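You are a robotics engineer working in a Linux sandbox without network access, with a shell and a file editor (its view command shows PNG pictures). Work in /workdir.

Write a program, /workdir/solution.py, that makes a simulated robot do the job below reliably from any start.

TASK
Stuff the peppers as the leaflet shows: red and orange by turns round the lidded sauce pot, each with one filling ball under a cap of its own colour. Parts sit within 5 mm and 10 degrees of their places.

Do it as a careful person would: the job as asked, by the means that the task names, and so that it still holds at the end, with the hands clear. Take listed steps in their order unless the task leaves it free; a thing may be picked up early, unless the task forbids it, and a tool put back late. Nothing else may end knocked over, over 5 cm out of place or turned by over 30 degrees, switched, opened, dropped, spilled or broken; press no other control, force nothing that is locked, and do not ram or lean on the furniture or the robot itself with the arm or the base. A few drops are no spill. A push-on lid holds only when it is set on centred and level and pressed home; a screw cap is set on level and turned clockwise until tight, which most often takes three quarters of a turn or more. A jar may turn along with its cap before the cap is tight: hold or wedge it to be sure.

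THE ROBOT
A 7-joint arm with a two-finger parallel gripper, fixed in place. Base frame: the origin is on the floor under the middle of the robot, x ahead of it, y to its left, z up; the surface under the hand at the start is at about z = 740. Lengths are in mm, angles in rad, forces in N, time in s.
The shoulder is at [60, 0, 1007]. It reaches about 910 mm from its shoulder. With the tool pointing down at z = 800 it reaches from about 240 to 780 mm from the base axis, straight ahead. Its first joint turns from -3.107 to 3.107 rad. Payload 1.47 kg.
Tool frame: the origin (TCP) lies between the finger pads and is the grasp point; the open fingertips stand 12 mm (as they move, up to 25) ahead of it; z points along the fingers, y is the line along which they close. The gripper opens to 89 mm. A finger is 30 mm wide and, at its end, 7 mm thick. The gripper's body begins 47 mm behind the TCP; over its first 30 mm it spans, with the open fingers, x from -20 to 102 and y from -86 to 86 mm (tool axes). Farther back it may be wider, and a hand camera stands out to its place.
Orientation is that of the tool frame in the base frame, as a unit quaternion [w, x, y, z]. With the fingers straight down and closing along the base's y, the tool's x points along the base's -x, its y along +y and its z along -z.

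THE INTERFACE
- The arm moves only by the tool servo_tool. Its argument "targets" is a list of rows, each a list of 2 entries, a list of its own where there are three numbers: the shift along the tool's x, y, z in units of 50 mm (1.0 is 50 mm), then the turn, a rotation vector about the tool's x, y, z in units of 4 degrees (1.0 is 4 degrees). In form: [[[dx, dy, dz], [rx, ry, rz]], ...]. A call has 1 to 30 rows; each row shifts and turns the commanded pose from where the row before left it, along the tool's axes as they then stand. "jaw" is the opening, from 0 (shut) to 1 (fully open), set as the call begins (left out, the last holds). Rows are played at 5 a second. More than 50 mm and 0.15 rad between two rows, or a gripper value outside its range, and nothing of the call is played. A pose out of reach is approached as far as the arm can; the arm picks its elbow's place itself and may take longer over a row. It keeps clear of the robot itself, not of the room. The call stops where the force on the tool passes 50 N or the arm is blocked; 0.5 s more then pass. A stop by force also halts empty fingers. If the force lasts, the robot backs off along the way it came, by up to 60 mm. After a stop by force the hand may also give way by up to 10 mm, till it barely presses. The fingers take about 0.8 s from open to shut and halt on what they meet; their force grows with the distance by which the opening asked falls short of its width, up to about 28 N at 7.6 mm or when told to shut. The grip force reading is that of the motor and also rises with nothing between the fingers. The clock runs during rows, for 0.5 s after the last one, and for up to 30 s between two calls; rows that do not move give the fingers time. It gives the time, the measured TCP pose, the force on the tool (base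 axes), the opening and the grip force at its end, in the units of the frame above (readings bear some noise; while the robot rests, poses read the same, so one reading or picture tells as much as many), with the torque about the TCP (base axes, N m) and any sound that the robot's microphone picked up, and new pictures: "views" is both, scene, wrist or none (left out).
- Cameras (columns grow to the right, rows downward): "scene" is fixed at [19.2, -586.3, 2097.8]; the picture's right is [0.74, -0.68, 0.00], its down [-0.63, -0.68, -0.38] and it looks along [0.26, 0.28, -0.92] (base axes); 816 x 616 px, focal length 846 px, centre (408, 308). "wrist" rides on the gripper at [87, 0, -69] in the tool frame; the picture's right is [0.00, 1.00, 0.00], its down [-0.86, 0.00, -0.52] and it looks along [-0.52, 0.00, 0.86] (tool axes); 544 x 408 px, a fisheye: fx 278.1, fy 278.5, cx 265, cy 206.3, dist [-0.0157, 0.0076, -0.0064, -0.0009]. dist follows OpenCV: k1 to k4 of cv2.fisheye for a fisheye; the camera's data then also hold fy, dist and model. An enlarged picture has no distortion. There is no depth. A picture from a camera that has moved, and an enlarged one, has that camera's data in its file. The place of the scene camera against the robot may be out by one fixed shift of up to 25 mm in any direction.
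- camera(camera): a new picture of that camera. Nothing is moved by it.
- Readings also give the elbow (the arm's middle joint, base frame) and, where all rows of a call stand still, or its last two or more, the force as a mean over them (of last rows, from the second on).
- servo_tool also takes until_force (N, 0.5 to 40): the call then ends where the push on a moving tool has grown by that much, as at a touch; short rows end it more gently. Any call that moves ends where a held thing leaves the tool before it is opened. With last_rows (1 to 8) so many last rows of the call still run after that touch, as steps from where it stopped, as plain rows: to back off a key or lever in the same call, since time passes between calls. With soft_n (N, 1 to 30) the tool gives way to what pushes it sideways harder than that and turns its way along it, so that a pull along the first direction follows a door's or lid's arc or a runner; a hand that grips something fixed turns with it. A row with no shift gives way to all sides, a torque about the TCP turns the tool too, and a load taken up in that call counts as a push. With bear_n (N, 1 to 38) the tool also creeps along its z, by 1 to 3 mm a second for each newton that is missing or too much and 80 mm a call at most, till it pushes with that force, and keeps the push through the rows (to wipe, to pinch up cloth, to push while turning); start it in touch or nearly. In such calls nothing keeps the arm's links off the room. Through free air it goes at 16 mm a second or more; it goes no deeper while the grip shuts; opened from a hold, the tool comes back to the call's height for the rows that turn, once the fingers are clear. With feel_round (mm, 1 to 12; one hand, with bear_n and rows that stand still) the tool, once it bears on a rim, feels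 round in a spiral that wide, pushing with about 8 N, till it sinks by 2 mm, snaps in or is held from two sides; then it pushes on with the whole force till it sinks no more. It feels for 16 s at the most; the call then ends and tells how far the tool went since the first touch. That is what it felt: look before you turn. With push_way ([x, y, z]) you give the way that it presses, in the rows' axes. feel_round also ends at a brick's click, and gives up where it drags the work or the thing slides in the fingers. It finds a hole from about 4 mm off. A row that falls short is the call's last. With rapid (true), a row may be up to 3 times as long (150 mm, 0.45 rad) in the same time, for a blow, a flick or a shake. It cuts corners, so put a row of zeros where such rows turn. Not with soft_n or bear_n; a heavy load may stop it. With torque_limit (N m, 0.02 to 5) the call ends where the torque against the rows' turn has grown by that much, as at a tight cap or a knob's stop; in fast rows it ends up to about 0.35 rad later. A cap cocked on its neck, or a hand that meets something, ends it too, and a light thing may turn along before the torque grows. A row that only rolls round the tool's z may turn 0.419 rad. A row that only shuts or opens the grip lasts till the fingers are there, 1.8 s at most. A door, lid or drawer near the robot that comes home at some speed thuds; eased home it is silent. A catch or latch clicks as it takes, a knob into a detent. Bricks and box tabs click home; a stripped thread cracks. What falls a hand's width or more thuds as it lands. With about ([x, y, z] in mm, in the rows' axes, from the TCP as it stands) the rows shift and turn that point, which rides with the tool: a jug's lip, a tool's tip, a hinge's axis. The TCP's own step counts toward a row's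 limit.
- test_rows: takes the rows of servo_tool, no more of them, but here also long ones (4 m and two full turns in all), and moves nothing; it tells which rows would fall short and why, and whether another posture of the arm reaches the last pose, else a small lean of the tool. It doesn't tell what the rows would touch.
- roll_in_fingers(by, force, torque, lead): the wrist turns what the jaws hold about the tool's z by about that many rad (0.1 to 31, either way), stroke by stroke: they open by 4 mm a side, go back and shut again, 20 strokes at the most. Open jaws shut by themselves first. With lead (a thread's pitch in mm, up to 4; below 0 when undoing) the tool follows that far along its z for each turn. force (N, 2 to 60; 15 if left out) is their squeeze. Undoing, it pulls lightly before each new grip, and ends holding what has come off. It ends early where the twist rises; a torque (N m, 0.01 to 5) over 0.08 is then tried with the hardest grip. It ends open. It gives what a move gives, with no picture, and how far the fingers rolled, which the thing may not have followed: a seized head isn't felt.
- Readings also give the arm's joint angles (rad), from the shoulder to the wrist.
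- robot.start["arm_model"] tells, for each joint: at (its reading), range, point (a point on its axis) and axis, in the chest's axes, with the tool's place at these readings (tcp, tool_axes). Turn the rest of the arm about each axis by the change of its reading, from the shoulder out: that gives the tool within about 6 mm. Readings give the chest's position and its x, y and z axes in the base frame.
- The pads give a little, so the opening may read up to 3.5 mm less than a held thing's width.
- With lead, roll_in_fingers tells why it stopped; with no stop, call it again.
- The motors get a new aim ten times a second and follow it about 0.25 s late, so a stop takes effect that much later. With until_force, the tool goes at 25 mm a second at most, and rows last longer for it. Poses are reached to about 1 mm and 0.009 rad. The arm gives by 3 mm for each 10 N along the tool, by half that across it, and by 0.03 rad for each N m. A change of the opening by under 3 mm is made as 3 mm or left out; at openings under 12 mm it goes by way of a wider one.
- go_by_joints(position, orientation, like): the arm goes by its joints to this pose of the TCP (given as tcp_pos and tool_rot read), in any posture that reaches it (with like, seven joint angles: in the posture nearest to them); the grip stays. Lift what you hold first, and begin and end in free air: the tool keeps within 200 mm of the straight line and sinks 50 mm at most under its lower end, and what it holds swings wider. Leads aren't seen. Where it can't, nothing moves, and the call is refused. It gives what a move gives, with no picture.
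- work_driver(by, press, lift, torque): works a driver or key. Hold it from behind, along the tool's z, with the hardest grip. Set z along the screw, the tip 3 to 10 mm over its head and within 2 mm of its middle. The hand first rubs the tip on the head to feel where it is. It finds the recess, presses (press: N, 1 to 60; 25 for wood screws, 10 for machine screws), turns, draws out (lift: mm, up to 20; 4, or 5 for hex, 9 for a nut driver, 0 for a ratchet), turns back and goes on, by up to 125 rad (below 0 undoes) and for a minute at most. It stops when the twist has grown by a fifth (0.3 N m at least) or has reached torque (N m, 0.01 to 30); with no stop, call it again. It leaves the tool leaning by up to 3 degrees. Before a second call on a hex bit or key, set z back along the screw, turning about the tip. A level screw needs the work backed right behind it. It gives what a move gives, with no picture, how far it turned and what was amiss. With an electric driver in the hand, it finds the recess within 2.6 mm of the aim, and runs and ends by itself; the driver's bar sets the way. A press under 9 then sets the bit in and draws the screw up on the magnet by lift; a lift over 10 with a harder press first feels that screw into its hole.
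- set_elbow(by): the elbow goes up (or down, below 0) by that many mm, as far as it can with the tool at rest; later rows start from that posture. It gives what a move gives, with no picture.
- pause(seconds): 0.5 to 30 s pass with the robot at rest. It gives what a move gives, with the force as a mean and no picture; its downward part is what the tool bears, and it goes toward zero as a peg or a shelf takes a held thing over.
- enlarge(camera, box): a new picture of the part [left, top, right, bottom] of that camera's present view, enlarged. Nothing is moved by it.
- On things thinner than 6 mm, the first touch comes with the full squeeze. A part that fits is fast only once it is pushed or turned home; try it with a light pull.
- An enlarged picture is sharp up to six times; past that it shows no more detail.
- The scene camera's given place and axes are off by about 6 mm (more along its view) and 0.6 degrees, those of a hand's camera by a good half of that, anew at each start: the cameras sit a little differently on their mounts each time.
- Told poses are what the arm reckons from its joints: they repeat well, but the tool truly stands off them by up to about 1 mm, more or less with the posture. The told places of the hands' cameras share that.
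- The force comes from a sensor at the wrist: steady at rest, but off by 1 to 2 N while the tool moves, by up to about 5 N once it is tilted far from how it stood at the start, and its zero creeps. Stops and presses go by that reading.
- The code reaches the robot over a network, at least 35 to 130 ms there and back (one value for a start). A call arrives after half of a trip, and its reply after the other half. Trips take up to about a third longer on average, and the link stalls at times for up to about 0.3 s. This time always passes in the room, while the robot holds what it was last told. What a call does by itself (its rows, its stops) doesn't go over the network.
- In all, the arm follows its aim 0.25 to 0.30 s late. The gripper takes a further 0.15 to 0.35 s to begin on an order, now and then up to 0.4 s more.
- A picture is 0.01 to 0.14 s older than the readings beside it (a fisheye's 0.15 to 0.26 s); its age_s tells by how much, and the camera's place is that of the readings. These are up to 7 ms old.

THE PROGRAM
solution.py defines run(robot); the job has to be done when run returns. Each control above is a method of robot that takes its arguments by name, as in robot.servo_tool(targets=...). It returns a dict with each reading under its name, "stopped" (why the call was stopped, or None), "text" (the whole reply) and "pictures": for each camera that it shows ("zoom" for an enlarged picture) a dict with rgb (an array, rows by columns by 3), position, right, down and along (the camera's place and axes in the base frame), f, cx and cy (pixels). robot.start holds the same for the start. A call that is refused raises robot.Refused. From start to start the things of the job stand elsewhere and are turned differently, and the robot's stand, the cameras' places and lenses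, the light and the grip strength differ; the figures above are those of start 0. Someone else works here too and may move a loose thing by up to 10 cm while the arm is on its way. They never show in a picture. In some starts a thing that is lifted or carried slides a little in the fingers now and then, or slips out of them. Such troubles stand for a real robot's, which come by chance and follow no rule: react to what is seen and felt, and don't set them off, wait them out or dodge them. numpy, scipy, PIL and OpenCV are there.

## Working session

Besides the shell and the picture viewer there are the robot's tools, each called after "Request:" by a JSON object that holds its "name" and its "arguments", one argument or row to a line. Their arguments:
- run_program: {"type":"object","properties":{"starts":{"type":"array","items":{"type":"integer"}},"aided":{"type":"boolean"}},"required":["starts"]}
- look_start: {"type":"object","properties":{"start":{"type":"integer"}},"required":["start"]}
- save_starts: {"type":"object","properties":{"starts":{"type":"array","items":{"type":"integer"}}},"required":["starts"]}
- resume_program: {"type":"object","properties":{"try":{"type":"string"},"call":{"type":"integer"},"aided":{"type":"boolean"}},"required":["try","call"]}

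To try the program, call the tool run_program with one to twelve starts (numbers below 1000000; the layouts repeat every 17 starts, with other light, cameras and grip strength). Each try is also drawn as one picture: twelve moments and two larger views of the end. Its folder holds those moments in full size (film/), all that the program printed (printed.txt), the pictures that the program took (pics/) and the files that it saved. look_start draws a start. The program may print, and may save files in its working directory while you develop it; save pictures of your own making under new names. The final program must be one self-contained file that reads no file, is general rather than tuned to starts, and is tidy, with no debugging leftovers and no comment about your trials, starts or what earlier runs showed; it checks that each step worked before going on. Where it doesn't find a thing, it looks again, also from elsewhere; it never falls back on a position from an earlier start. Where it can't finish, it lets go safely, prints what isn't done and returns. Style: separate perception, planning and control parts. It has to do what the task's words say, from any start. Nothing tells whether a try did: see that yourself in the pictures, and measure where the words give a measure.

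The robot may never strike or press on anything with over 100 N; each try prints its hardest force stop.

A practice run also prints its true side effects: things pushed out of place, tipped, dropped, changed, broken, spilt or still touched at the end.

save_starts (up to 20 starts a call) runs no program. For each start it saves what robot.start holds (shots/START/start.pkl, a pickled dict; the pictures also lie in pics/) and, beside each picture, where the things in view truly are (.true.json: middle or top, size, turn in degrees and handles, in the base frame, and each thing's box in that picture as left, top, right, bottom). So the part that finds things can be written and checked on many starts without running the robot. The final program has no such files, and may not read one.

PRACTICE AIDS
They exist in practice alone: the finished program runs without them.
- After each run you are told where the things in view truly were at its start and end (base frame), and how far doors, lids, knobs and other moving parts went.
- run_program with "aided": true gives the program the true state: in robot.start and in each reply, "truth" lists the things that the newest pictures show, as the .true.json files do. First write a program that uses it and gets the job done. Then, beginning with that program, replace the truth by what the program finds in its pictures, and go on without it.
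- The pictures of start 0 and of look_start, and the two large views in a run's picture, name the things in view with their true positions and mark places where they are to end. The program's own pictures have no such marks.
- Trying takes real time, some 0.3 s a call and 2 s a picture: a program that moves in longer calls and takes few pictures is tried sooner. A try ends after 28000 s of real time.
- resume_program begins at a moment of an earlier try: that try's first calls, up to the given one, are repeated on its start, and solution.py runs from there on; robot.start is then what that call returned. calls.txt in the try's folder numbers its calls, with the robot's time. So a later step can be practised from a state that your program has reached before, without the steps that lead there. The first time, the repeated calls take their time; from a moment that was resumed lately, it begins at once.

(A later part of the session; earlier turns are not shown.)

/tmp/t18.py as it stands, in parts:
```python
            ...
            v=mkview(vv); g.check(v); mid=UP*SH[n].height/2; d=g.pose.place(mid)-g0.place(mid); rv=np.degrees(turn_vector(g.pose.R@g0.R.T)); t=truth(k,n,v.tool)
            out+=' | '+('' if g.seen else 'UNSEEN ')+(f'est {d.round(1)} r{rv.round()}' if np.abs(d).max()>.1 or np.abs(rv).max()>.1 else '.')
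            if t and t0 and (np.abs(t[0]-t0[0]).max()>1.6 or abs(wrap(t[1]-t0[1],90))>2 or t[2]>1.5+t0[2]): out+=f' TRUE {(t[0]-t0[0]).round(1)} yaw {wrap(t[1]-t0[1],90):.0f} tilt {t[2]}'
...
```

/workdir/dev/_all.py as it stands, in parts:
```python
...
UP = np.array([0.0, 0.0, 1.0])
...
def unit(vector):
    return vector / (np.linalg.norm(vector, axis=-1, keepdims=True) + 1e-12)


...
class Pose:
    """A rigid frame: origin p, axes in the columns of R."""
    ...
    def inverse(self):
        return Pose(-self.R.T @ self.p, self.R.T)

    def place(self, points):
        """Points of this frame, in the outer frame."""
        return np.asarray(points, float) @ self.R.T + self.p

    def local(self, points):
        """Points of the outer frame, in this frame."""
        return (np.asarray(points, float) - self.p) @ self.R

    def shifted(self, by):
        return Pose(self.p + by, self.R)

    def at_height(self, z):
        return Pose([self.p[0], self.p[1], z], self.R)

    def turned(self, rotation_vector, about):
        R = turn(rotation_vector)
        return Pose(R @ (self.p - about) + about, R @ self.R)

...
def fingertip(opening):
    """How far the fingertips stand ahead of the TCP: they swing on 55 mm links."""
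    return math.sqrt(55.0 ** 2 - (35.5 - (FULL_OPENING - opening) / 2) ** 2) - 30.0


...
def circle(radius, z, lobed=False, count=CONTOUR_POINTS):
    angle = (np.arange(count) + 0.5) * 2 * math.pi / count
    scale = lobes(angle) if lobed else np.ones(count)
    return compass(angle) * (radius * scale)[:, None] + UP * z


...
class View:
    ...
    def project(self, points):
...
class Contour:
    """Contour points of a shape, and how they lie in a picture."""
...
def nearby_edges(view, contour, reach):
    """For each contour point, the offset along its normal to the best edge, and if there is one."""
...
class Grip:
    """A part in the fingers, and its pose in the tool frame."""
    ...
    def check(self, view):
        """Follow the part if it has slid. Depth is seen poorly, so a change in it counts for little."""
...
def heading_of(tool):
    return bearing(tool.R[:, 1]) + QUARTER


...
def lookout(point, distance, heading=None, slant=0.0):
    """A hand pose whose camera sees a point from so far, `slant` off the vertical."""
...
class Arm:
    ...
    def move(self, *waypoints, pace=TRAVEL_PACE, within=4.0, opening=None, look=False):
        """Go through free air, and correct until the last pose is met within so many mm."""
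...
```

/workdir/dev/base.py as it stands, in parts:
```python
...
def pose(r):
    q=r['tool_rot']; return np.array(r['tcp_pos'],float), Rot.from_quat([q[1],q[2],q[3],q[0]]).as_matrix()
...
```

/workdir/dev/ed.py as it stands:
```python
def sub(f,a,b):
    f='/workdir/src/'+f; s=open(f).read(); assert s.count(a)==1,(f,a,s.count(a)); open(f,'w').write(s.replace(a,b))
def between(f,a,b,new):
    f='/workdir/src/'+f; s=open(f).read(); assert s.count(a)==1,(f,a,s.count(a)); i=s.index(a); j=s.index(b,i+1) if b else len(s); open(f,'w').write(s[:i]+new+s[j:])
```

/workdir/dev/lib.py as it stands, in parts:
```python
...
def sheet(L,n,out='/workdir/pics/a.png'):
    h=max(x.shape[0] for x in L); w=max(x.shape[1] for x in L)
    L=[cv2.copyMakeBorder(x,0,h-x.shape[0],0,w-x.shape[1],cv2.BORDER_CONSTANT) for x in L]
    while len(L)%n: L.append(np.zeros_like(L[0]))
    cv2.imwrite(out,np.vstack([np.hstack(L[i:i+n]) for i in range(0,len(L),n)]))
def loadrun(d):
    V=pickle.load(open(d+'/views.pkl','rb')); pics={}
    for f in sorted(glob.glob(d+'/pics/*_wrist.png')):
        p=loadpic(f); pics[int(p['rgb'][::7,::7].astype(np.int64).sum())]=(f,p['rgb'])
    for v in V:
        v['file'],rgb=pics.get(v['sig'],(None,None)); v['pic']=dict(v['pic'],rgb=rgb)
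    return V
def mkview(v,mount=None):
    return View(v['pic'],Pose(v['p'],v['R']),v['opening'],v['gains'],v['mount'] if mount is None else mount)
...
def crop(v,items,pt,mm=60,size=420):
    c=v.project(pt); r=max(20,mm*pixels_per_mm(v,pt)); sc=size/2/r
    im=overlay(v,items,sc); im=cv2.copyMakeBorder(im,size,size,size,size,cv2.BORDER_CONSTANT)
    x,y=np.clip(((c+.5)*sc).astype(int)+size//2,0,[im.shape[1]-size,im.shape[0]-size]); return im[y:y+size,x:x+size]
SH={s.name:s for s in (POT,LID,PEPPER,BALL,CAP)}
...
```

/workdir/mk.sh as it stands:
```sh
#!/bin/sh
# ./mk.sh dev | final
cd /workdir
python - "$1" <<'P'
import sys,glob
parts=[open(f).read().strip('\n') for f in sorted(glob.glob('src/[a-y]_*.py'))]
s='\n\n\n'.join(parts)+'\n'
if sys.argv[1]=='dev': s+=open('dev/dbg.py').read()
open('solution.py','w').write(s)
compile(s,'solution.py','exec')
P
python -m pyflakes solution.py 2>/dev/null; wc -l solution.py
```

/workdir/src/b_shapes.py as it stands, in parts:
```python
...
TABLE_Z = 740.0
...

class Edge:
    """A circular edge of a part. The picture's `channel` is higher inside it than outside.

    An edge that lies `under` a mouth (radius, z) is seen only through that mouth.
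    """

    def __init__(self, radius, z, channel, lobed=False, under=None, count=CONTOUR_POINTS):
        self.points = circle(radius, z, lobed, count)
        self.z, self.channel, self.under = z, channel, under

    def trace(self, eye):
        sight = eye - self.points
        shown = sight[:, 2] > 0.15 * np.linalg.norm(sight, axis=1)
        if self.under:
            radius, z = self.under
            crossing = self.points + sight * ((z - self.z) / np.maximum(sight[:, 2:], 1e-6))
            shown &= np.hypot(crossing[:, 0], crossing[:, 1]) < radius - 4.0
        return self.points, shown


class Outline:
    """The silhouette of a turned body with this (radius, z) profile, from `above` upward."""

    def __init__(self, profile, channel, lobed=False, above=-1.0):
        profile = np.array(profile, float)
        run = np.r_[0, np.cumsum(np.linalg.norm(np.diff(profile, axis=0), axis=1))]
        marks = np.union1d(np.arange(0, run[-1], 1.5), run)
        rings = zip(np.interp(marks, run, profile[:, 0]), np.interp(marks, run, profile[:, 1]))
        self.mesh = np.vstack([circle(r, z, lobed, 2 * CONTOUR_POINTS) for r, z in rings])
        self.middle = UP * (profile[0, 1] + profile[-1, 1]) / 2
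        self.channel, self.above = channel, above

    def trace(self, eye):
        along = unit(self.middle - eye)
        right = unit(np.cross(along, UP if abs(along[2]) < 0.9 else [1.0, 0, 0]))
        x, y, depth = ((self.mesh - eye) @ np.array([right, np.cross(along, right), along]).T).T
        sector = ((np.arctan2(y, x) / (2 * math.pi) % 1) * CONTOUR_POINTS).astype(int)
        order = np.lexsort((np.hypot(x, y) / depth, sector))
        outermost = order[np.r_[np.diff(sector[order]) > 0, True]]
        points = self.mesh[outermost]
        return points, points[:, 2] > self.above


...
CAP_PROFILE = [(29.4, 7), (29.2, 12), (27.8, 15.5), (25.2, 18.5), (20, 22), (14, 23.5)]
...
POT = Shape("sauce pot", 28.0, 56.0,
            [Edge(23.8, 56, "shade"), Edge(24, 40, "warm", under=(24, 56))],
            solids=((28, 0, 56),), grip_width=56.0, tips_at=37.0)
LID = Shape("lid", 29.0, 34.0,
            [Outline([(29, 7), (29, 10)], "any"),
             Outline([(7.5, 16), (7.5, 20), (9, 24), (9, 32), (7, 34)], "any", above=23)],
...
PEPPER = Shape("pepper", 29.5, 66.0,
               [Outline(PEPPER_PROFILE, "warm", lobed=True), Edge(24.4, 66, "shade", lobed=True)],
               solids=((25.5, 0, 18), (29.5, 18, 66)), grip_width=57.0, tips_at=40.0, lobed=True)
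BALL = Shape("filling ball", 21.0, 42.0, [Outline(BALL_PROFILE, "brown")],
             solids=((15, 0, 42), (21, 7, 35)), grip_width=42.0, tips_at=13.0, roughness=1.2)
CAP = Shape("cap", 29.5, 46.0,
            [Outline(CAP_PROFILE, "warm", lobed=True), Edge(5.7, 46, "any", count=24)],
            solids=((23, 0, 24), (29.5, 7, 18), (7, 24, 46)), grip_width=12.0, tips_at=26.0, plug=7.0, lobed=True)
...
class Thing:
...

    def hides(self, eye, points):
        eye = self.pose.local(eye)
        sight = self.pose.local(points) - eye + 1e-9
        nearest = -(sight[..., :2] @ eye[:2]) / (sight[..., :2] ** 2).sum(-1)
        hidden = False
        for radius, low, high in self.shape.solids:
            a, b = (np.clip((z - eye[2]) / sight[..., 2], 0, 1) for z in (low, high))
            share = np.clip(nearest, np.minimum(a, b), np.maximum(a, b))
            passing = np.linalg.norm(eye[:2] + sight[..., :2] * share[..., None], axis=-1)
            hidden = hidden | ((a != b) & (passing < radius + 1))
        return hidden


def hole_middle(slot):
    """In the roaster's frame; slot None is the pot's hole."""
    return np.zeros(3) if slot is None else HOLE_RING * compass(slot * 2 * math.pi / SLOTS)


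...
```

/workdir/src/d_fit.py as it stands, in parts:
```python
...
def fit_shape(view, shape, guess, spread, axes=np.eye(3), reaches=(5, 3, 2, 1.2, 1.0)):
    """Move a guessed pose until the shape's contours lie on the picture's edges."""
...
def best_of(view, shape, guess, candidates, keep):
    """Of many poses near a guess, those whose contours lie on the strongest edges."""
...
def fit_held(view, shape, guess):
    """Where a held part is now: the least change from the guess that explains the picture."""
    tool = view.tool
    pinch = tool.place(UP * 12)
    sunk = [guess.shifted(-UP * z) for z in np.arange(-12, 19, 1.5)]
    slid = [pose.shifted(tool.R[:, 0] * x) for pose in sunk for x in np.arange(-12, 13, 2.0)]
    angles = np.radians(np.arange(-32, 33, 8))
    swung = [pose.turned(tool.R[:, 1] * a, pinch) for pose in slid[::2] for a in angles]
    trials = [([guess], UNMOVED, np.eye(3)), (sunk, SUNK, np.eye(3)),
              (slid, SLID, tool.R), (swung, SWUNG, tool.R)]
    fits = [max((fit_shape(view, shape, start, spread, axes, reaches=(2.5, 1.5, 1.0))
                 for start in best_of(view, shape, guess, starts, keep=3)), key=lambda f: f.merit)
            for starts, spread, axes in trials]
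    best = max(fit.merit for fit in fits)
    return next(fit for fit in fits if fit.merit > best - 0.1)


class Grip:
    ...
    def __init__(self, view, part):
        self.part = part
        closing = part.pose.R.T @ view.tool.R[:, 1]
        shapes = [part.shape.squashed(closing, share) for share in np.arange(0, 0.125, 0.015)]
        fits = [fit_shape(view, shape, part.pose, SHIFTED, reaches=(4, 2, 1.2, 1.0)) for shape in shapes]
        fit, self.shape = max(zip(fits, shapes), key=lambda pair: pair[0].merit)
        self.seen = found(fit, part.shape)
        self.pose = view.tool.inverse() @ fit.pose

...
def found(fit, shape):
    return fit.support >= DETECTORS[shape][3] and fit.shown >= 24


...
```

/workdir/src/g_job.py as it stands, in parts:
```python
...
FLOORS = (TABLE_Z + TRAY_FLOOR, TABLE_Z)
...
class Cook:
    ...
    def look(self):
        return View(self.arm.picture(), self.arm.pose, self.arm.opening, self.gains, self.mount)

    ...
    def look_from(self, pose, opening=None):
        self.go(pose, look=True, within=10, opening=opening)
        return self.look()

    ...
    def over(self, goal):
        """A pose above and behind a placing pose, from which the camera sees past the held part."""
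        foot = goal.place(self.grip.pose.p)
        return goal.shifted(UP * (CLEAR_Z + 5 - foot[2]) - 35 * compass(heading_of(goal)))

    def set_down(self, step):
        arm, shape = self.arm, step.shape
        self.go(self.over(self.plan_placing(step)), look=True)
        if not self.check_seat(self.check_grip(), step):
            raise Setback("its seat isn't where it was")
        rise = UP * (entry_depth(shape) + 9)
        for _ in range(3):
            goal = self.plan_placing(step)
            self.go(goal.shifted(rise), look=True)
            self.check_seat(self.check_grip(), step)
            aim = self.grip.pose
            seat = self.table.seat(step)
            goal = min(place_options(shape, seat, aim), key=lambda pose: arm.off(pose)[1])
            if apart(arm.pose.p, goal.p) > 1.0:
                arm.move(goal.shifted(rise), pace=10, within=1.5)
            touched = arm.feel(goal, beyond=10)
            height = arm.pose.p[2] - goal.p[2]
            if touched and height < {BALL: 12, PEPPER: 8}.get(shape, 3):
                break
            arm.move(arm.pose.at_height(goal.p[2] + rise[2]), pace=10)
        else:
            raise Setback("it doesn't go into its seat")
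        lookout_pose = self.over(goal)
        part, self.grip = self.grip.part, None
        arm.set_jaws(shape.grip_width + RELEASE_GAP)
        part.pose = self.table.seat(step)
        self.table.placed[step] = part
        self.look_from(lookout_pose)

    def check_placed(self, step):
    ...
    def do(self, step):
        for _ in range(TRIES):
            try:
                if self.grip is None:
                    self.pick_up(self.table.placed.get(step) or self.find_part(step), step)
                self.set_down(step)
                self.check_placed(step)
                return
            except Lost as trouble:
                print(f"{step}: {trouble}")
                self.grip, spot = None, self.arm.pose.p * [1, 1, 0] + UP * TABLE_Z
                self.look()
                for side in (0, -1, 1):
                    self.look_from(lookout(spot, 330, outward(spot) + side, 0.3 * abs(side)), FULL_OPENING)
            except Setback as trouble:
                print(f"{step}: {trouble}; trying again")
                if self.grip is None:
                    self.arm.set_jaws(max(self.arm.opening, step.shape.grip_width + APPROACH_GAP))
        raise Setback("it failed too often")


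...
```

View /workdir/pics/a.png

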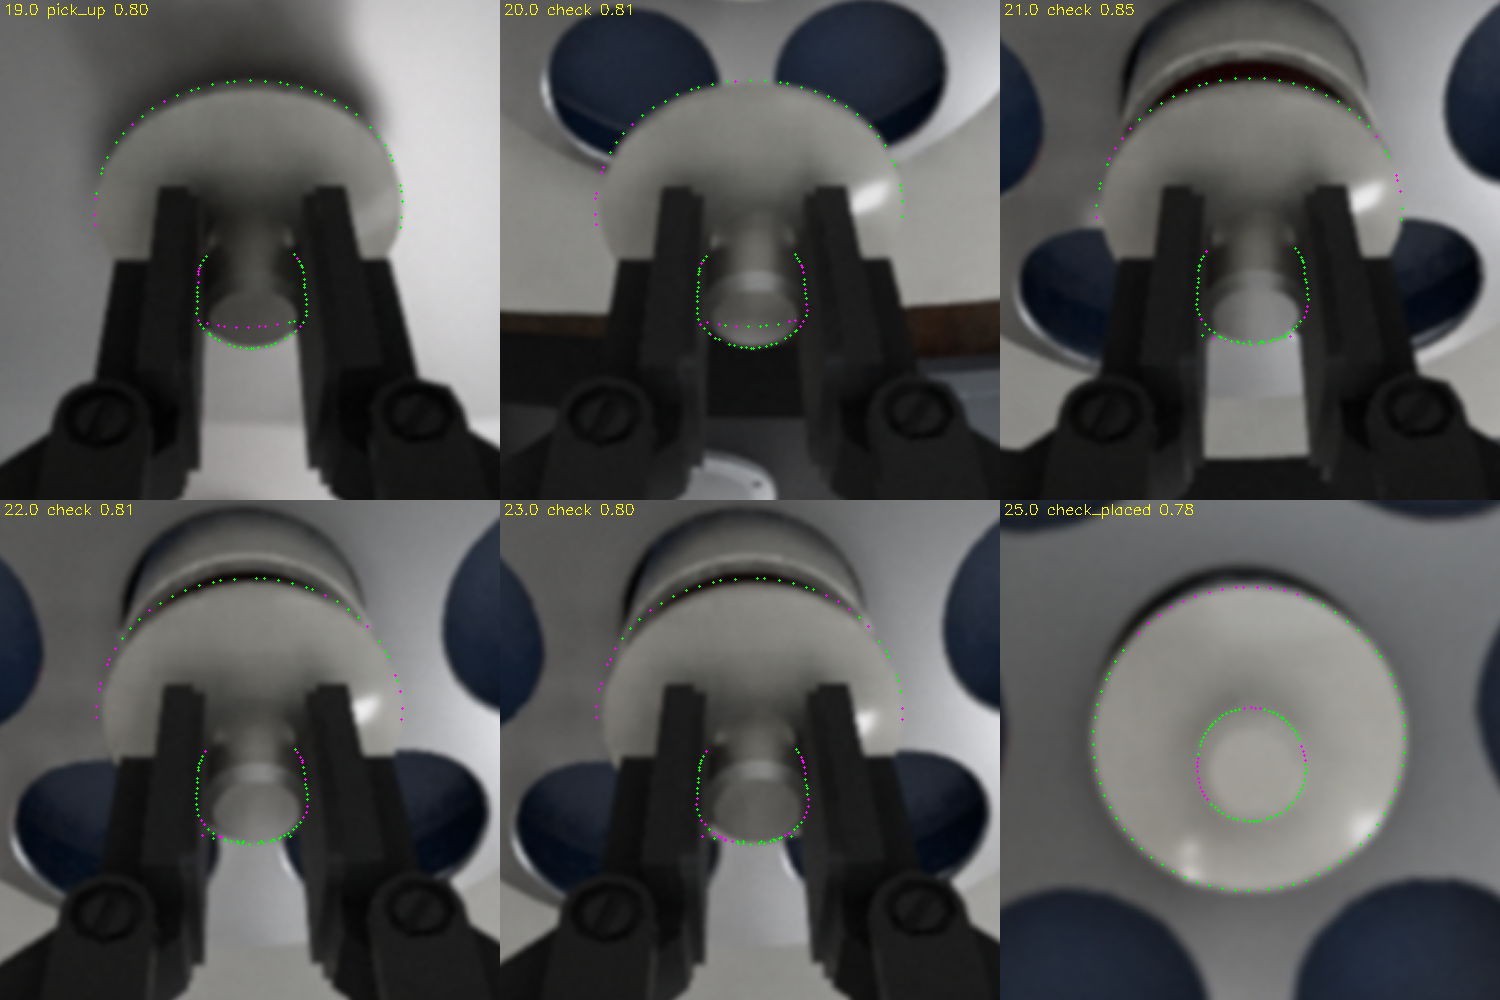

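```bash
cd /workdir && cat > /tmp/e3.py <<'E'
exec(open('/workdir/dev/ed.py').read())
sub('b_shapes.py','''class Edge:
''','''def crosses(cylinder, eye, points):
    """Which lines of sight pass through an upright cylinder (radius, from z, to z)."""
    radius, low, high = cylinder
    sight = points - eye + 1e-9
    nearest = -(sight[..., :2] @ eye[:2]) / (sight[..., :2] ** 2).sum(-1)
    a, b = (np.clip((z - eye[2]) / sight[..., 2], 0, 1) for z in (low, high))
    share = np.clip(nearest, np.minimum(a, b), np.maximum(a, b))
    return (a != b) & (np.linalg.norm(eye[:2] + sight[..., :2] * share[..., None], axis=-1) < radius + 1)


class Edge:
''')
between('b_shapes.py','    def hides(self','def hole_middle','''    def hides(self, eye, points):
        eye, points = self.pose.local(eye), self.pose.local(points)
        return np.any([crosses(solid, eye, points) for solid in self.shape.solids], 0)


''')
sub('b_shapes.py','''    """The silhouette of a turned body with this (radius, z) profile, from `above` upward."""

    def __init__(self, profile, channel, lobed=False, above=-1.0):''','''    """The silhouette of a turned body with this (radius, z) profile, from `above` upward.

    A `stalk` on the body is a cylinder that may hide some of it.
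    """

    def __init__(self, profile, channel, lobed=False, above=-1.0, stalk=(0, 0, 0)):''')
sub('b_shapes.py','''        self.channel, self.above = channel, above
''','''        self.channel, self.above, self.stalk = channel, above, stalk
''')
sub('b_shapes.py','''        return points, points[:, 2] > self.above
''','''        return points, (points[:, 2] > self.above) & ~crosses(self.stalk, eye, points)
''')
sub('b_shapes.py','''[Outline([(29, 7), (29, 10)], "any"),''','''[Outline([(29, 7), (29, 10)], "any", stalk=(9, 14, 34)),''')
sub('b_shapes.py','''[Outline(CAP_PROFILE, "warm", lobed=True), Edge''','''[Outline(CAP_PROFILE, "warm", lobed=True, stalk=(7, 24, 46)), Edge''')
sub('d_fit.py','''    best = max(fit.merit for fit in fits)
    return next(fit for fit in fits if fit.merit > best - 0.1)
''','''    return fits[int(np.argmax([fit.merit - doubt for fit, doubt in zip(fits, (0, 0.08, 0.22, 0.32))]))]
''')
sub('d_fit.py','''        self.seen = found(fit, part.shape)
''','''        self.seen = fit.support >= 0.3
''')
sub('g_job.py','''{BALL: 12, PEPPER: 8}.get(shape, 3)''','''{BALL: 12, PEPPER: 8, POT: 8}.get(shape, 4)''')
sub('g_job.py','''        lookout_pose = self.over(goal)
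''','')
sub('g_job.py','''        self.look_from(lookout_pose)
''','''        arm.move(arm.pose.shifted(UP * (shape.height - shape.tips_at + 10)))
        self.look_from(lookout(part.pose.at_height(TABLE_Z).p, 265, heading_of(goal)))
''')
between('g_job.py','            except Lost as trouble:','            except Setback as trouble:\n                print(f"{step}: {trouble}; try','''            except Lost as trouble:
                print(f"{step}: {trouble}")
                below = self.arm.pose.at_height(FLOORS[0]).p
                self.table.loose.append(Thing(step.shape, step.colour, Pose(below)))
                self.grip = None
                self.look()
''')
E
python /tmp/e3.py && python /tmp/t18.py runs/013_start5 runs/013_start2 runs/013_start6 runs/013_start7 runs/013_start1 | grep -v '| \. | \.$' ; ./mk.sh dev
```

```text
35 pepp sq 0.08 | est [ 2.6 -0.  -0.5] r[0. 0. 0.] | est [ 2.6 -0.  -0.5] r[0. 0. 0.]
42 pepp sq 0.08 | . TRUE [1.7 0.6 0.2] yaw 0 tilt 0 | .
115 cap sq 0.03 | . TRUE [-0.4 -0.4  1.9] yaw 3 tilt 0 | . TRUE [-0.1 -0.5  1.7] yaw 3 tilt 0
129 cap sq 0.03 | . TRUE [-0.5  0.6  0.5] yaw 5 tilt 0 | . TRUE [0.2 0.4 0.3] yaw 5 tilt 0

26 pepp sq 0.08 | . TRUE [0.5 0.3 0.4] yaw 3 tilt 1 | . TRUE [ 0.6  0.3 -0.1] yaw 4 tilt 1
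40 pepp sq 0.07 | . | . TRUE [ 0.7 -0.7 -0.3] yaw 0 tilt 2
53 pepp sq 0.06 | UNSEEN . | UNSEEN .
121 cap sq 0.02 | est [ 0.1  0.  11.5] r[-0. -0. -0.] TRUE [ 0.6 -0.2  9.3] yaw 1 tilt 0 | est [ 0.1  0.  11.5] r[-0. -0. -0.] TRUE [0.8 0.  9.3] yaw 1 tilt 0
142 cap sq 0.03 | . | est [0.  0.1 6.6] r[-0. -0. -0.]
156 cap sq 0.02 | est [ 0.  -0.   2.7] r[-0.  0.  0.] TRUE [ 0.  -0.1  2. ] yaw 3 tilt 0 | est [ 0.  -0.   2.7] r[-0.  0.  0.] TRUE [-0.9  0.1  2.4] yaw 4 tilt 0

120 cap sq 0.02 | est [-0.   0.  -2.2] r[ 0. -0. -0.] | est [-0.   0.  -2.2] r[ 0. -0. -0.]
170 cap sq 0.03 | est [ 0.   0.  -3.1] r[-0.  0.  0.] | est [ 0.   0.  -3.1] r[-0.  0.  0.] | est [ 0.   0.  -3.1] r[-0.  0.  0.]

12 sauc sq 0.00
15 sauc sq 0.00
21 sauc sq 0.00
46 pepp sq 0.08 | . TRUE [1.4 0.2 0.1] yaw 4 tilt 0 | . TRUE [0.3 0.4 0.5] yaw 4 tilt 0
53 pepp sq 0.06 | . | est [ 2.3 -0.7 -0.2] r[-0.  0. -0.]
67 pepp sq 0.07 | . TRUE [ 0.5  0.8 -0.3] yaw 3 tilt 0 | . TRUE [-0.6  0.8  0.6] yaw 2 tilt 0
74 pepp sq 0.06 | . | est [ 0.1 -0.7  7.6] r[-0.  0. -0.] TRUE [-0.4  0.9  8. ] yaw -0 tilt 0
130 cap sq 0.03 | . TRUE [ 0.1 -0.4  0.9] yaw -4 tilt 1 | . TRUE [ 0.3 -0.4  1.1] yaw -4 tilt 0
165 cap sq 0.03 | est [-0.   0.   2.2] r[ 0. -0. -0.] TRUE [0.1 0.1 0.7] yaw -2 tilt 1 | est [-0.   0.   2.2] r[ 0. -0. -0.] TRUE [0.5 0.1 0.4] yaw -2 tilt 0

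40 pepp sq 0.08 | est [-0.  -0.   4.6] r[0. 0. 0.] TRUE [0.7 0.3 4.9] yaw 1 tilt 1 | est [-0.  -0.   4.6] r[0. 0. 0.] TRUE [ 0.2 -0.8  4.1] yaw 1 tilt 1
77 pepp sq 0.08 | . TRUE [ 0.7 -0.2 -0.5] yaw 5 tilt 1 | . TRUE [ 0.4 -0.4 -1. ] yaw 5 tilt 0
173 cap sq 0.03 | est [-0.  0.  2.] r[-0.  0. -0.] | est [-0.  0.  2.] r[-0.  0. -0.]
1468 solution.py
```

```bash
cd /workdir && cat > /tmp/t21.py <<'E'
exec(open('/workdir/dev/lib.py').read())
ims=[]
for run,k in [a.split(':') for a in sys.argv[1:]]:
    V=loadrun('runs/'+run); k=int(k); n,p,R=[f for f in V[k-1]['fits'] if f[1][2]>742][0][:3]
    v=mkview(V[k-1]); ims.append(crop(v,[(SH[n],Pose(p,R))],Pose(p,R).place(UP*SH[n].height*.6),55,440))
    v=mkview(V[k]); g=Grip(v,Thing(SH[n],'',Pose(p,R)))
    for i in range(3):
        v=mkview(V[k+i])
        if i: g.check(v)
        P=v.tool@g.pose; ims.append(crop(v,[(g.shape,P)],P.place(UP*SH[n].height*.6),55,440))
sheet(ims,4)
E
python /tmp/t21.py 013_start2:53 013_start5:35 013_start6:170
```

```text
(no output)
```

View /workdir/pics/a.png

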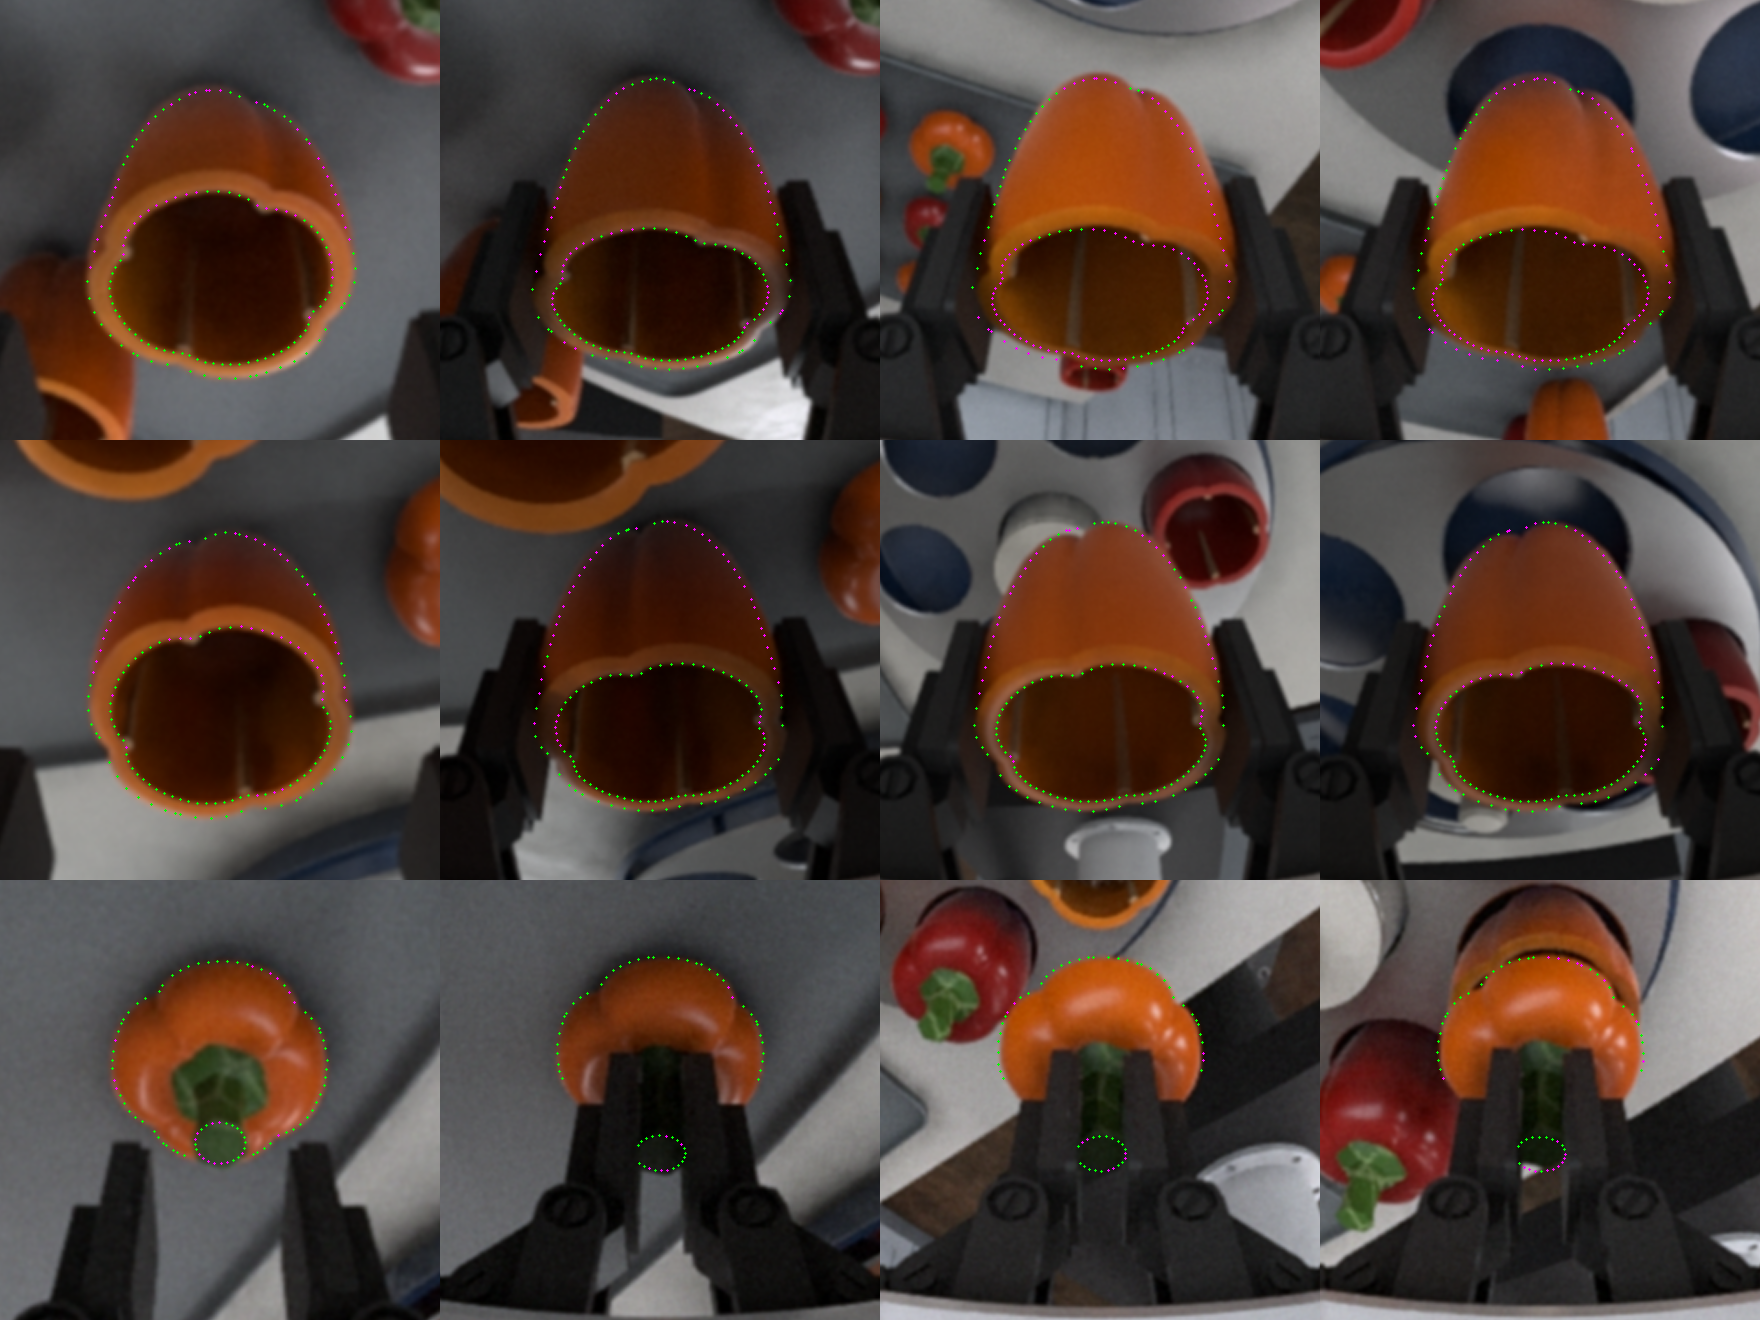

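```bash
cd /workdir && cat > /tmp/e4.py <<'E'
exec(open('/workdir/dev/ed.py').read())
between('d_fit.py','UNMOVED = ','@dataclass\nclass Fit','''# For a held part, in the axes of a hand that points straight down:
CENTRED = np.array([0.05, 2, 0.05, 0.001, 0.001, 0.001])
SUNK = np.array([0.05, 2, 20, 0.001, 0.001, 0.001])
SLID = np.array([20, 2, 20, 0.001, 0.001, 0.001])
SWUNG = np.array([20, 2, 20, 0.001, 0.4, 0.001])


''')
between('d_fit.py','def fit_held(','class Grip:','''def fit_held(view, shape, guess):
    """Where a held part is now. The freer an explanation is, the better it has to fit."""
    closing = view.tool.R[:, 1]
    axes = np.column_stack([np.cross(closing, -UP), closing, -UP])
    pinch = view.tool.place(UP * 12)
    sunk = [guess.shifted(-UP * z) for z in np.arange(-12, 19, 1.5)]
    slid = [pose.shifted(axes[:, 0] * x) for pose in sunk for x in np.arange(-12, 13, 2.0)]
    swung = [pose.turned(closing * a, pinch) for pose in slid[::2] for a in np.radians(np.arange(-32, 33, 8))]
    trials = [([guess], CENTRED, 0.0), (sunk, SUNK, 0.08), (slid, SLID, 0.22), (swung, SWUNG, 0.32)]
    fits = [(fit_shape(view, shape, start, spread, axes, reaches=(2.5, 1.5, 1.0)), doubt)
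            for starts, spread, doubt in trials for start in best_of(view, shape, guess, starts, keep=3)]
    return max(fits, key=lambda pair: pair[0].merit - pair[1])[0]


''')
between('d_fit.py','    def check(self, view):','# ====','''    def check(self, view):
        """Follow the part if it has slid."""
        fit = fit_held(view, self.shape, view.tool @ self.pose)
        self.seen = fit.support >= 0.35
        if self.seen:
            self.pose = view.tool.inverse() @ fit.pose


''')
E
python /tmp/e4.py && sed -i 's/np.abs(d).max()>.1 or np.abs(rv).max()>.1/np.abs(d).max()>.9 or np.abs(rv).max()>1/' /tmp/t18.py && python /tmp/t18.py runs/013_start5 runs/013_start2 runs/013_start6 runs/013_start7 runs/013_start1 runs/012_start14 | grep -v '| \. | \.$' ; ./mk.sh dev
```

```text
35 pepp sq 0.08 | est [ 2.6 -0.  -0.5] r[0. 0. 0.] | est [ 2.6  0.3 -0.5] r[0. 0. 0.]
42 pepp sq 0.08 | . TRUE [1.7 0.6 0.2] yaw 0 tilt 0 | .
52 pepp sq 0.08 | est [0.  0.2 1. ] r[ 0. -0.  0.] | est [-0.   0.3  1. ] r[0. 0. 0.]
59 pepp sq 0.06 | est [ 0.  -0.2  1.5] r[ 0. -0. -0.] | .
115 cap sq 0.03 | est [-0.  -0.6  2.1] r[-0. -0. -0.] TRUE [-0.4 -0.4  1.9] yaw 3 tilt 0 | est [-0.  -0.1  2.1] r[-0. -0. -0.] TRUE [-0.1 -0.5  1.7] yaw 3 tilt 0
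122 cap sq 0.01 | est [ 0.  -0.6  1. ] r[-0.  0. -0.] | est [ 0.  -0.5  1.1] r[-0.  0. -0.]
129 cap sq 0.03 | . TRUE [-0.5  0.6  0.5] yaw 5 tilt 0 | . TRUE [0.2 0.4 0.3] yaw 5 tilt 0
135 cap sq 0.00 | . | est [-0.   0.9 -0. ] r[ 0. -0.  0.]
149 cap sq 0.03 | . | est [-0.  -0.2  1.1] r[-0. -0.  0.]

19 lid sq 0.02 | est [ 0.2 -0.2 -1. ] r[0. 0. 0.] | est [ 0.6 -0.8 -3. ] r[-0.  0. -0.]
26 pepp sq 0.08 | est [ 1.9  1.  -0.7] r[-0.  0. -0.] TRUE [0.5 0.3 0.4] yaw 3 tilt 1 | est [ 1.9  1.4 -0.7] r[-0.  0. -0.] TRUE [ 0.6  0.3 -0.1] yaw 4 tilt 1
33 pepp sq 0.07 | est [0.  1.4 0. ] r[-0.  0. -0.] | est [0.  1.5 0. ] r[-0.  0. -0.]
40 pepp sq 0.07 | . | . TRUE [ 0.7 -0.7 -0.3] yaw 0 tilt 2
53 pepp sq 0.06 | est [-0.   1.7  0.8] r[-0.  0.  0.] | est [-0.   1.3  0.8] r[-0.  0.  0.]
121 cap sq 0.02 | est [ 0.1  0.4 11.4] r[-0. -0. -0.] TRUE [ 0.6 -0.2  9.3] yaw 1 tilt 0 | est [ 0.1  0.8 11.4] r[-0. -0. -0.] TRUE [0.8 0.  9.3] yaw 1 tilt 0
142 cap sq 0.03 | . | est [0.  0.4 6.5] r[ 0. -0. -0.]
156 cap sq 0.02 | est [0.  0.8 2.5] r[-0. -0. -0.] TRUE [ 0.  -0.1  2. ] yaw 3 tilt 0 | est [0.  0.7 2.5] r[-0. -0. -0.] TRUE [-0.9  0.1  2.4] yaw 4 tilt 0

26 pepp sq 0.09 | est [ 0.   0.3 -1. ] r[-0.  0.  0.] | .
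40 pepp sq 0.09 | . | est [-0.   1.   0.7] r[-0.  0. -0.]
120 cap sq 0.02 | est [-0.  -0.3 -2.5] r[ 0. -0. -0.] | est [-0.  -0.1 -2.5] r[ 0. -0. -0.]
170 cap sq 0.03 | est [ 0.   0.3 -3.2] r[-0.  0.  0.] | est [ 0.   0.2 -3.2] r[-0. -0.  0.] | est [ 0.   0.1 -1.6] r[-0. -0.  0.]

12 sauc sq 0.00
15 sauc sq 0.00
21 sauc sq 0.00
32 sauc sq 0.00 | est [ 2.6  0.7 -1.6] r[-0. -0. -0.] | est [ 2.6  0.7 -1.6] r[-0. -0. -0.]
46 pepp sq 0.08 | est [ 0.  -1.9  0. ] r[-0. -0. -0.] TRUE [1.4 0.2 0.1] yaw 4 tilt 0 | est [ 0.  -1.8  0. ] r[-0. -0. -0.] TRUE [0.3 0.4 0.5] yaw 4 tilt 0
53 pepp sq 0.06 | est [ 0.  -1.5  1.2] r[ 0. -0.  0.] | est [ 0.  -1.5  1.2] r[ 0. -0.  0.]
67 pepp sq 0.07 | . TRUE [ 0.5  0.8 -0.3] yaw 3 tilt 0 | . TRUE [-0.6  0.8  0.6] yaw 2 tilt 0
74 pepp sq 0.06 | est [ 0.  -1.6  0. ] r[-0. -0. -0.] | est [-0.  -1.4  7.8] r[ 0. -0. -0.] TRUE [-0.4  0.9  8. ] yaw -0 tilt 0
81 pepp sq 0.06 | est [ 0.  -1.6 -0.5] r[-0.  0.  0.] | est [ 0.  -1.2  0. ] r[-0.  0.  0.]
130 cap sq 0.03 | . TRUE [ 0.1 -0.4  0.9] yaw -4 tilt 1 | est [ 0. -1.  0.] r[-0. -0.  0.] TRUE [ 0.3 -0.4  1.1] yaw -4 tilt 0
137 cap sq 0.03 | est [-0.  1. -0.] r[-0. -0.  0.] | .
165 cap sq 0.03 | est [ 0.  -1.3  1.3] r[-0.  0.  0.] TRUE [0.1 0.1 0.7] yaw -2 tilt 1 | est [ 0.  -1.5  1.3] r[-0. -0.  0.] TRUE [0.5 0.1 0.4] yaw -2 tilt 0
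171 cap sq 0.03 | est [0.  0.4 1.2] r[-0.  0. -0.] | est [0.  0.2 1.2] r[-0.  0. -0.]

40 pepp sq 0.08 | est [-0.   0.3  4.6] r[-0.  0.  0.] TRUE [0.7 0.3 4.9] yaw 1 tilt 1 | est [-0.  -0.   4.6] r[-0.  0.  0.] TRUE [ 0.2 -0.8  4.1] yaw 1 tilt 1
70 pepp sq 0.06 | est [ 0.  -0.7  1. ] r[ 0. -0. -0.] | .
77 pepp sq 0.08 | . TRUE [ 0.7 -0.2 -0.5] yaw 5 tilt 1 | . TRUE [ 0.4 -0.4 -1. ] yaw 5 tilt 0
126 cap sq 0.03 | est [ 0.  -0.9  0. ] r[-0. -0. -0.] | est [ 0.  -0.3  1.1] r[-0. -0. -0.]
133 cap sq 0.03 | est [-0.  -0.4  0.9] r[ 0. -0.  0.] | est [-0.  -0.9  0.9] r[ 0. -0.  0.]
173 cap sq 0.03 | est [-0.   0.3  2. ] r[-0.  0. -0.] | est [-0.  -0.1  1.1] r[-0. -0. -0.]

12 sauc sq 0.00 | est [ 2.  -0.3 -1.5] r[-0. -0. -0.] | est [ 2.  -0.3 -1.5] r[-0.  0. -0.]
54 pepp sq 0.08 | . | est [-0.  -0.5  1.5] r[ 0.  0. -0.] TRUE [-0.7 -0.1  2.9] yaw -0 tilt 0
61 pepp sq 0.08 | est [-0.   0.1 -1.2] r[-0.  0.  0.] TRUE [-0.2  0.3 -0.9] yaw -5 tilt 0 | est [ 0.  -0.1 -1.2] r[-0.  0.  0.] TRUE [ 0.3  0.5 -0.5] yaw -5 tilt 0
1463 solution.py
```

```bash
cd /workdir && cat > /tmp/t22.py <<'E'
exec(open('/workdir/dev/lib.py').read())
ims=[]
for run in ['013_start2','013_start7','013_start3']:
    V=loadrun('runs/'+run); m=V[12]['mount']; k=3 if run!='013_start3' else 2; v=mkview(V[k],m); sc=5
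    im=cv2.resize((np.clip(v.rgb/255,0,1)**0.6*255).astype(np.uint8)[:,:,::-1],None,fx=sc,fy=sc,interpolation=cv2.INTER_CUBIC)
    o=V[k]['opening']/2; tip=fingertip(2*o); print(o,tip)
    for s in(-1,1):
        for a,b in [((15,o+7,tip),(15,o,tip)),((15,o,tip),(-15,o,tip)),((15,o+7,tip),(15,o+7,tip-14)),((-15,o,tip),(-15,o,tip-37))]:
            P=np.linspace(a,b,8)*[1,s,1]
            for p in v.project(v.tool.place(P)): cv2.circle(im,(int((p[0]+.5)*sc),int((p[1]+.5)*sc)),2,(0,255,0),-1)
    c=v.project(v.tool.place([[0,-o,0],[0,o,0]]))*sc
    for x,y in c.astype(int): ims.append(im[y-330:y+270,x-200:x+200])
sheet([ims[i] for i in (0,1,2,3)],4)
E
python /tmp/t22.py
```

```text
44.4 12.093229859444143
44.4 12.093229859444143
44.35 12.135228728464256
```

View /workdir/pics/a.png

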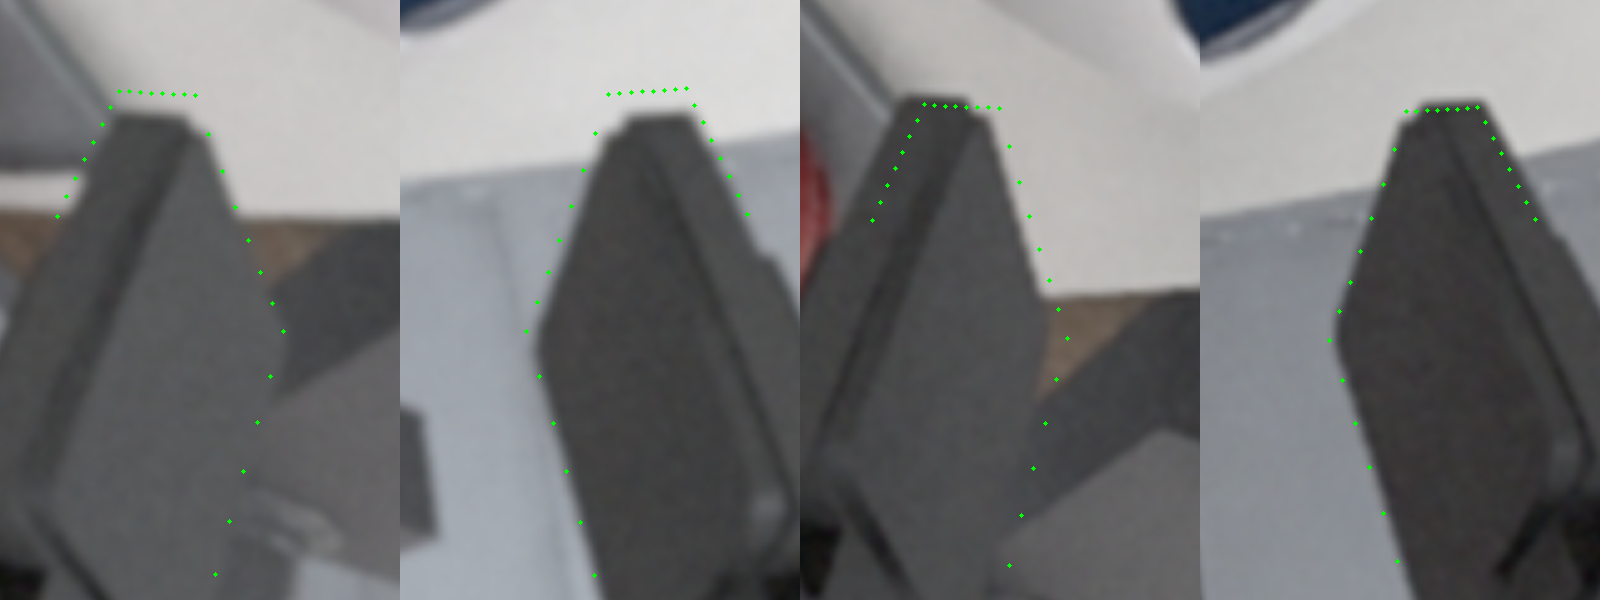

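```bash
cd /workdir && cat > /tmp/t23.py <<'E'
exec(open('/workdir/dev/lib.py').read())
def finger_edges(opening,g):
    o,tip=opening/2,fingertip(opening)
    right=[((15,o+7+g[0],tip-2),(15,o+7+g[0],tip-12)),((15,o+2.5,tip+g[1]),(15,o+6,tip+g[1])),((-11,o+g[2],tip-1),(11,o+g[2],tip-1))]
    return [np.linspace(a,b,8) for a,b in right]+[np.linspace(b,a,8)*[1,-1,1] for a,b in right]
def fmatch(view,op,reach,g):
    out=[]
    for line in finger_edges(op,g):
        px=view.project(view.tool.place(line)); n=np.tile(unit((px[-1]-px[0])[::-1]*[1,-1]),(len(px),1))
        off,ok=nearby_edges(view,Contour('hole',line,px,n),reach); out.append((line,px+n*off[:,None],n,ok,off))
    return out
R=[]
for run in sorted(glob.glob('runs/013_start*'))+['runs/012_start0','runs/012_start14']:
    V=loadrun(run); m=V[12]['mount']; ks=[k for k in range(1,8) if 'find_and_measure_roaster' in V[k]['by']]
    M=[fmatch(mkview(V[k],m),V[k]['opening'],8,[0,0,0]) for k in ks]
    off=np.array([[np.where(e[3],e[4],np.nan) for e in x] for x in M])
    r=np.nanmedian(off,(0,2)); R.append(r); print(run[5:],r.round(1),np.nanstd(np.nanmedian(off,2),0).round(1),np.isnan(off).mean().round(2))
print(np.mean(R,0),np.std(R,0))
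E
python /tmp/t23.py 2>&1 | grep -v -i warn
```

```text
  r=np.nanmedian(off,(0,2)); R.append(r); print(run[5:],r.round(1),np.nanstd(np.nanmedian(off,2),0).round(1),np.isnan(off).mean().round(2))
013_start1 [ 1.6 -1.7 -1.5  1.4 -1.4  0.1] [1.2 1.2 1.  1.9 1.6 2.5] 0.07
013_start2 [-3.2 -4.6 -0.5 -1.3 -3.2  1.5] [3.1 1.1 1.3 3.  2.5 3.3] 0.12
013_start3 [ 3.   1.2 -2.6  2.4 -0.3  1.1] [4.6 1.4 2.6 2.8 1.2 2. ] 0.1
013_start4 [-0.  -2.7  0.5  1.3 -3.8 -1.4] [1.  1.9 1.7 1.5 0.9 3. ] 0.15
013_start5 [ 2.2 -3.1 -3.3 -1.2 -4.2  0.4] [1.  1.5 1.3 2.  1.6 1. ] 0.05
013_start6 [-0.3 -3.6  0.2  0.1 -4.  -0.4] [1.3 1.3 1.4 1.5 4.2 1.7] 0.07
013_start7 [ 1.9  1.1  1.1  4.6  1.2 -1.7] [4.6 1.2 2.2 4.9 1.2 2.5] 0.05
013_start8 [ 2.  -3.  -2.6 -0.5 -2.4  0.2] [3.8 1.4 1.5 2.5 3.8 2.9] 0.05
012_start0 [-0.4 -2.8  0.5  1.7 -2.1 -2. ] [2.2 1.  1.5 1.5 1.4 1.8] 0.04
012_start14 [ 0.9 -0.6  0.5  0.8 -1.4 -0.3] [0.9 0.5 0.6 3.3 0.8 1.1] 0.02
[ 0.77 -1.98 -0.78  0.93 -2.15 -0.26] [1.72 1.85 1.53 1.69 1.65 1.1 ]
```

```bash
cd /workdir && cat > /tmp/t23.py <<'E'
exec(open('/workdir/dev/lib.py').read())
def finger_edges(opening,g):
    o,tip=opening/2,fingertip(opening)
    right=[((15,o+7+g[0],tip-2),(15,o+7+g[0],tip-10)),((15,o+2.5,tip+g[1]),(15,o+6,tip+g[1])),((-9,o+g[2],tip-1),(11,o+g[2],tip-1))]
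    return [np.linspace(a,b,8) for a,b in right]+[np.linspace(b,a,8)*[1,-1,1] for a,b in right]
def fmatch(view,op,reach,g):
    out=[]
    for line in finger_edges(op,g):
        px=view.project(view.tool.place(line)); n=np.tile(unit((px[-1]-px[0])[::-1]*[1,-1]),(len(px),1))
        off,ok=nearby_edges(view,Contour('hole',line,px,n),reach); out.append((line,px+n*off[:,None],n,ok,off))
    return out
R=[]; ims=[]
for run in sorted(glob.glob('runs/013_start*'))+['runs/012_start0','runs/012_start14']:
    V=loadrun(run); m=V[12]['mount']; ks=[k for k in range(0,8) if 'find_and_measure_roaster' in V[k]['by']]
    vv=dict(V[ks[-1]]); vv['pic']=dict(vv['pic'],rgb=np.max([V[k]['pic']['rgb'] for k in ks],0)); v=mkview(vv,m)
    M=fmatch(v,vv['opening'],8,[0,0,0]); off=np.array([np.where(e[3],e[4],np.nan) for e in M])
    r=np.nanmedian(off,1); R.append(r); print(run[5:],r.round(1),np.nanstd(off,1).round(1),[V[k]['opening'] for k in ks])
    ims.append(np.clip(v.rgb[190:330,100:440,::-1],0,255).astype(np.uint8))
print(np.mean(R,0),np.std(R,0)); sheet(ims,4)
E
python /tmp/t23.py 2>&1 | grep -v -i warn
```

```text
013_start1 [ 0.8 -3.6 -1.9 -1.3 -2.7  0.2] [0.3 0.2 0.1 0.1 0.2 0.1] [88.8, 88.8, 88.8, 88.8, 88.8, 88.8]
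013_start2 [-4.  -4.1  1.9  1.7 -3.8 -2.9] [0.1 0.2 0.2 0.3 0.3 0.1] [88.8, 88.8, 88.8, 88.8, 88.8, 88.8]
013_start3 [ 4.6 -1.6 -3.4 -2.1 -2.4  2.5] [0.2 1.  0.1 0.1 0.2 0.1] [88.7, 88.7, 88.7, 88.7, 88.7, 88.7]
013_start4 [ 0.6 -1.4  0.4  3.2 -1.4 -2.2] [0.2 0.1 0.1 0.2 0.7 0. ] [88.7, 88.7, 88.7, 88.7, 88.7, 88.7]
013_start5 [ 1.7 -5.2 -4.3 -3.8 -5.9  0.8] [1.7 1.  0.1 0.6 0.1 0.5] [88.7, 88.7, 88.7, 88.7, 88.7, 88.7]
013_start6 [ 1.5 -1.7 -1.1  0.5 -1.9  0. ] [0.2 0.1 0.1 0.1 0.  0.1] [88.7, 88.7, 88.7, 88.7, 88.7, 88.7]
013_start7 [ 4.   0.5 -1.9  0.2  1.4  2.1] [0.2 0.5 0.1 0.1 0.1 0.2] [88.8, 88.8, 88.8, 88.8, 88.8, 88.8]
013_start8 [ 1.6 -4.7 -2.9 -3.3 -5.1  1.7] [0.6 0.3 0.1 0.2 0.2 0.2] [88.9, 88.9, 88.9, 88.9, 88.9, 88.9]
012_start0 [ 2.7 -2.7 -2.7 -0.5 -1.   1.6] [0.3 0.4 0.2 0.  0.  0.2] [88.8, 88.8, 88.8, 88.8, 88.8, 88.8]
012_start14 [ 0.7 -0.4  0.2  2.  -1.  -0.7] [0.1 0.1 0.2 0.1 0.1 0.1] [88.8, 88.8, 88.8, 88.8, 88.8, 88.8]
[ 1.42 -2.48 -1.57 -0.33 -2.38  0.32] [2.23 1.79 1.81 2.18 2.03 1.71]
```

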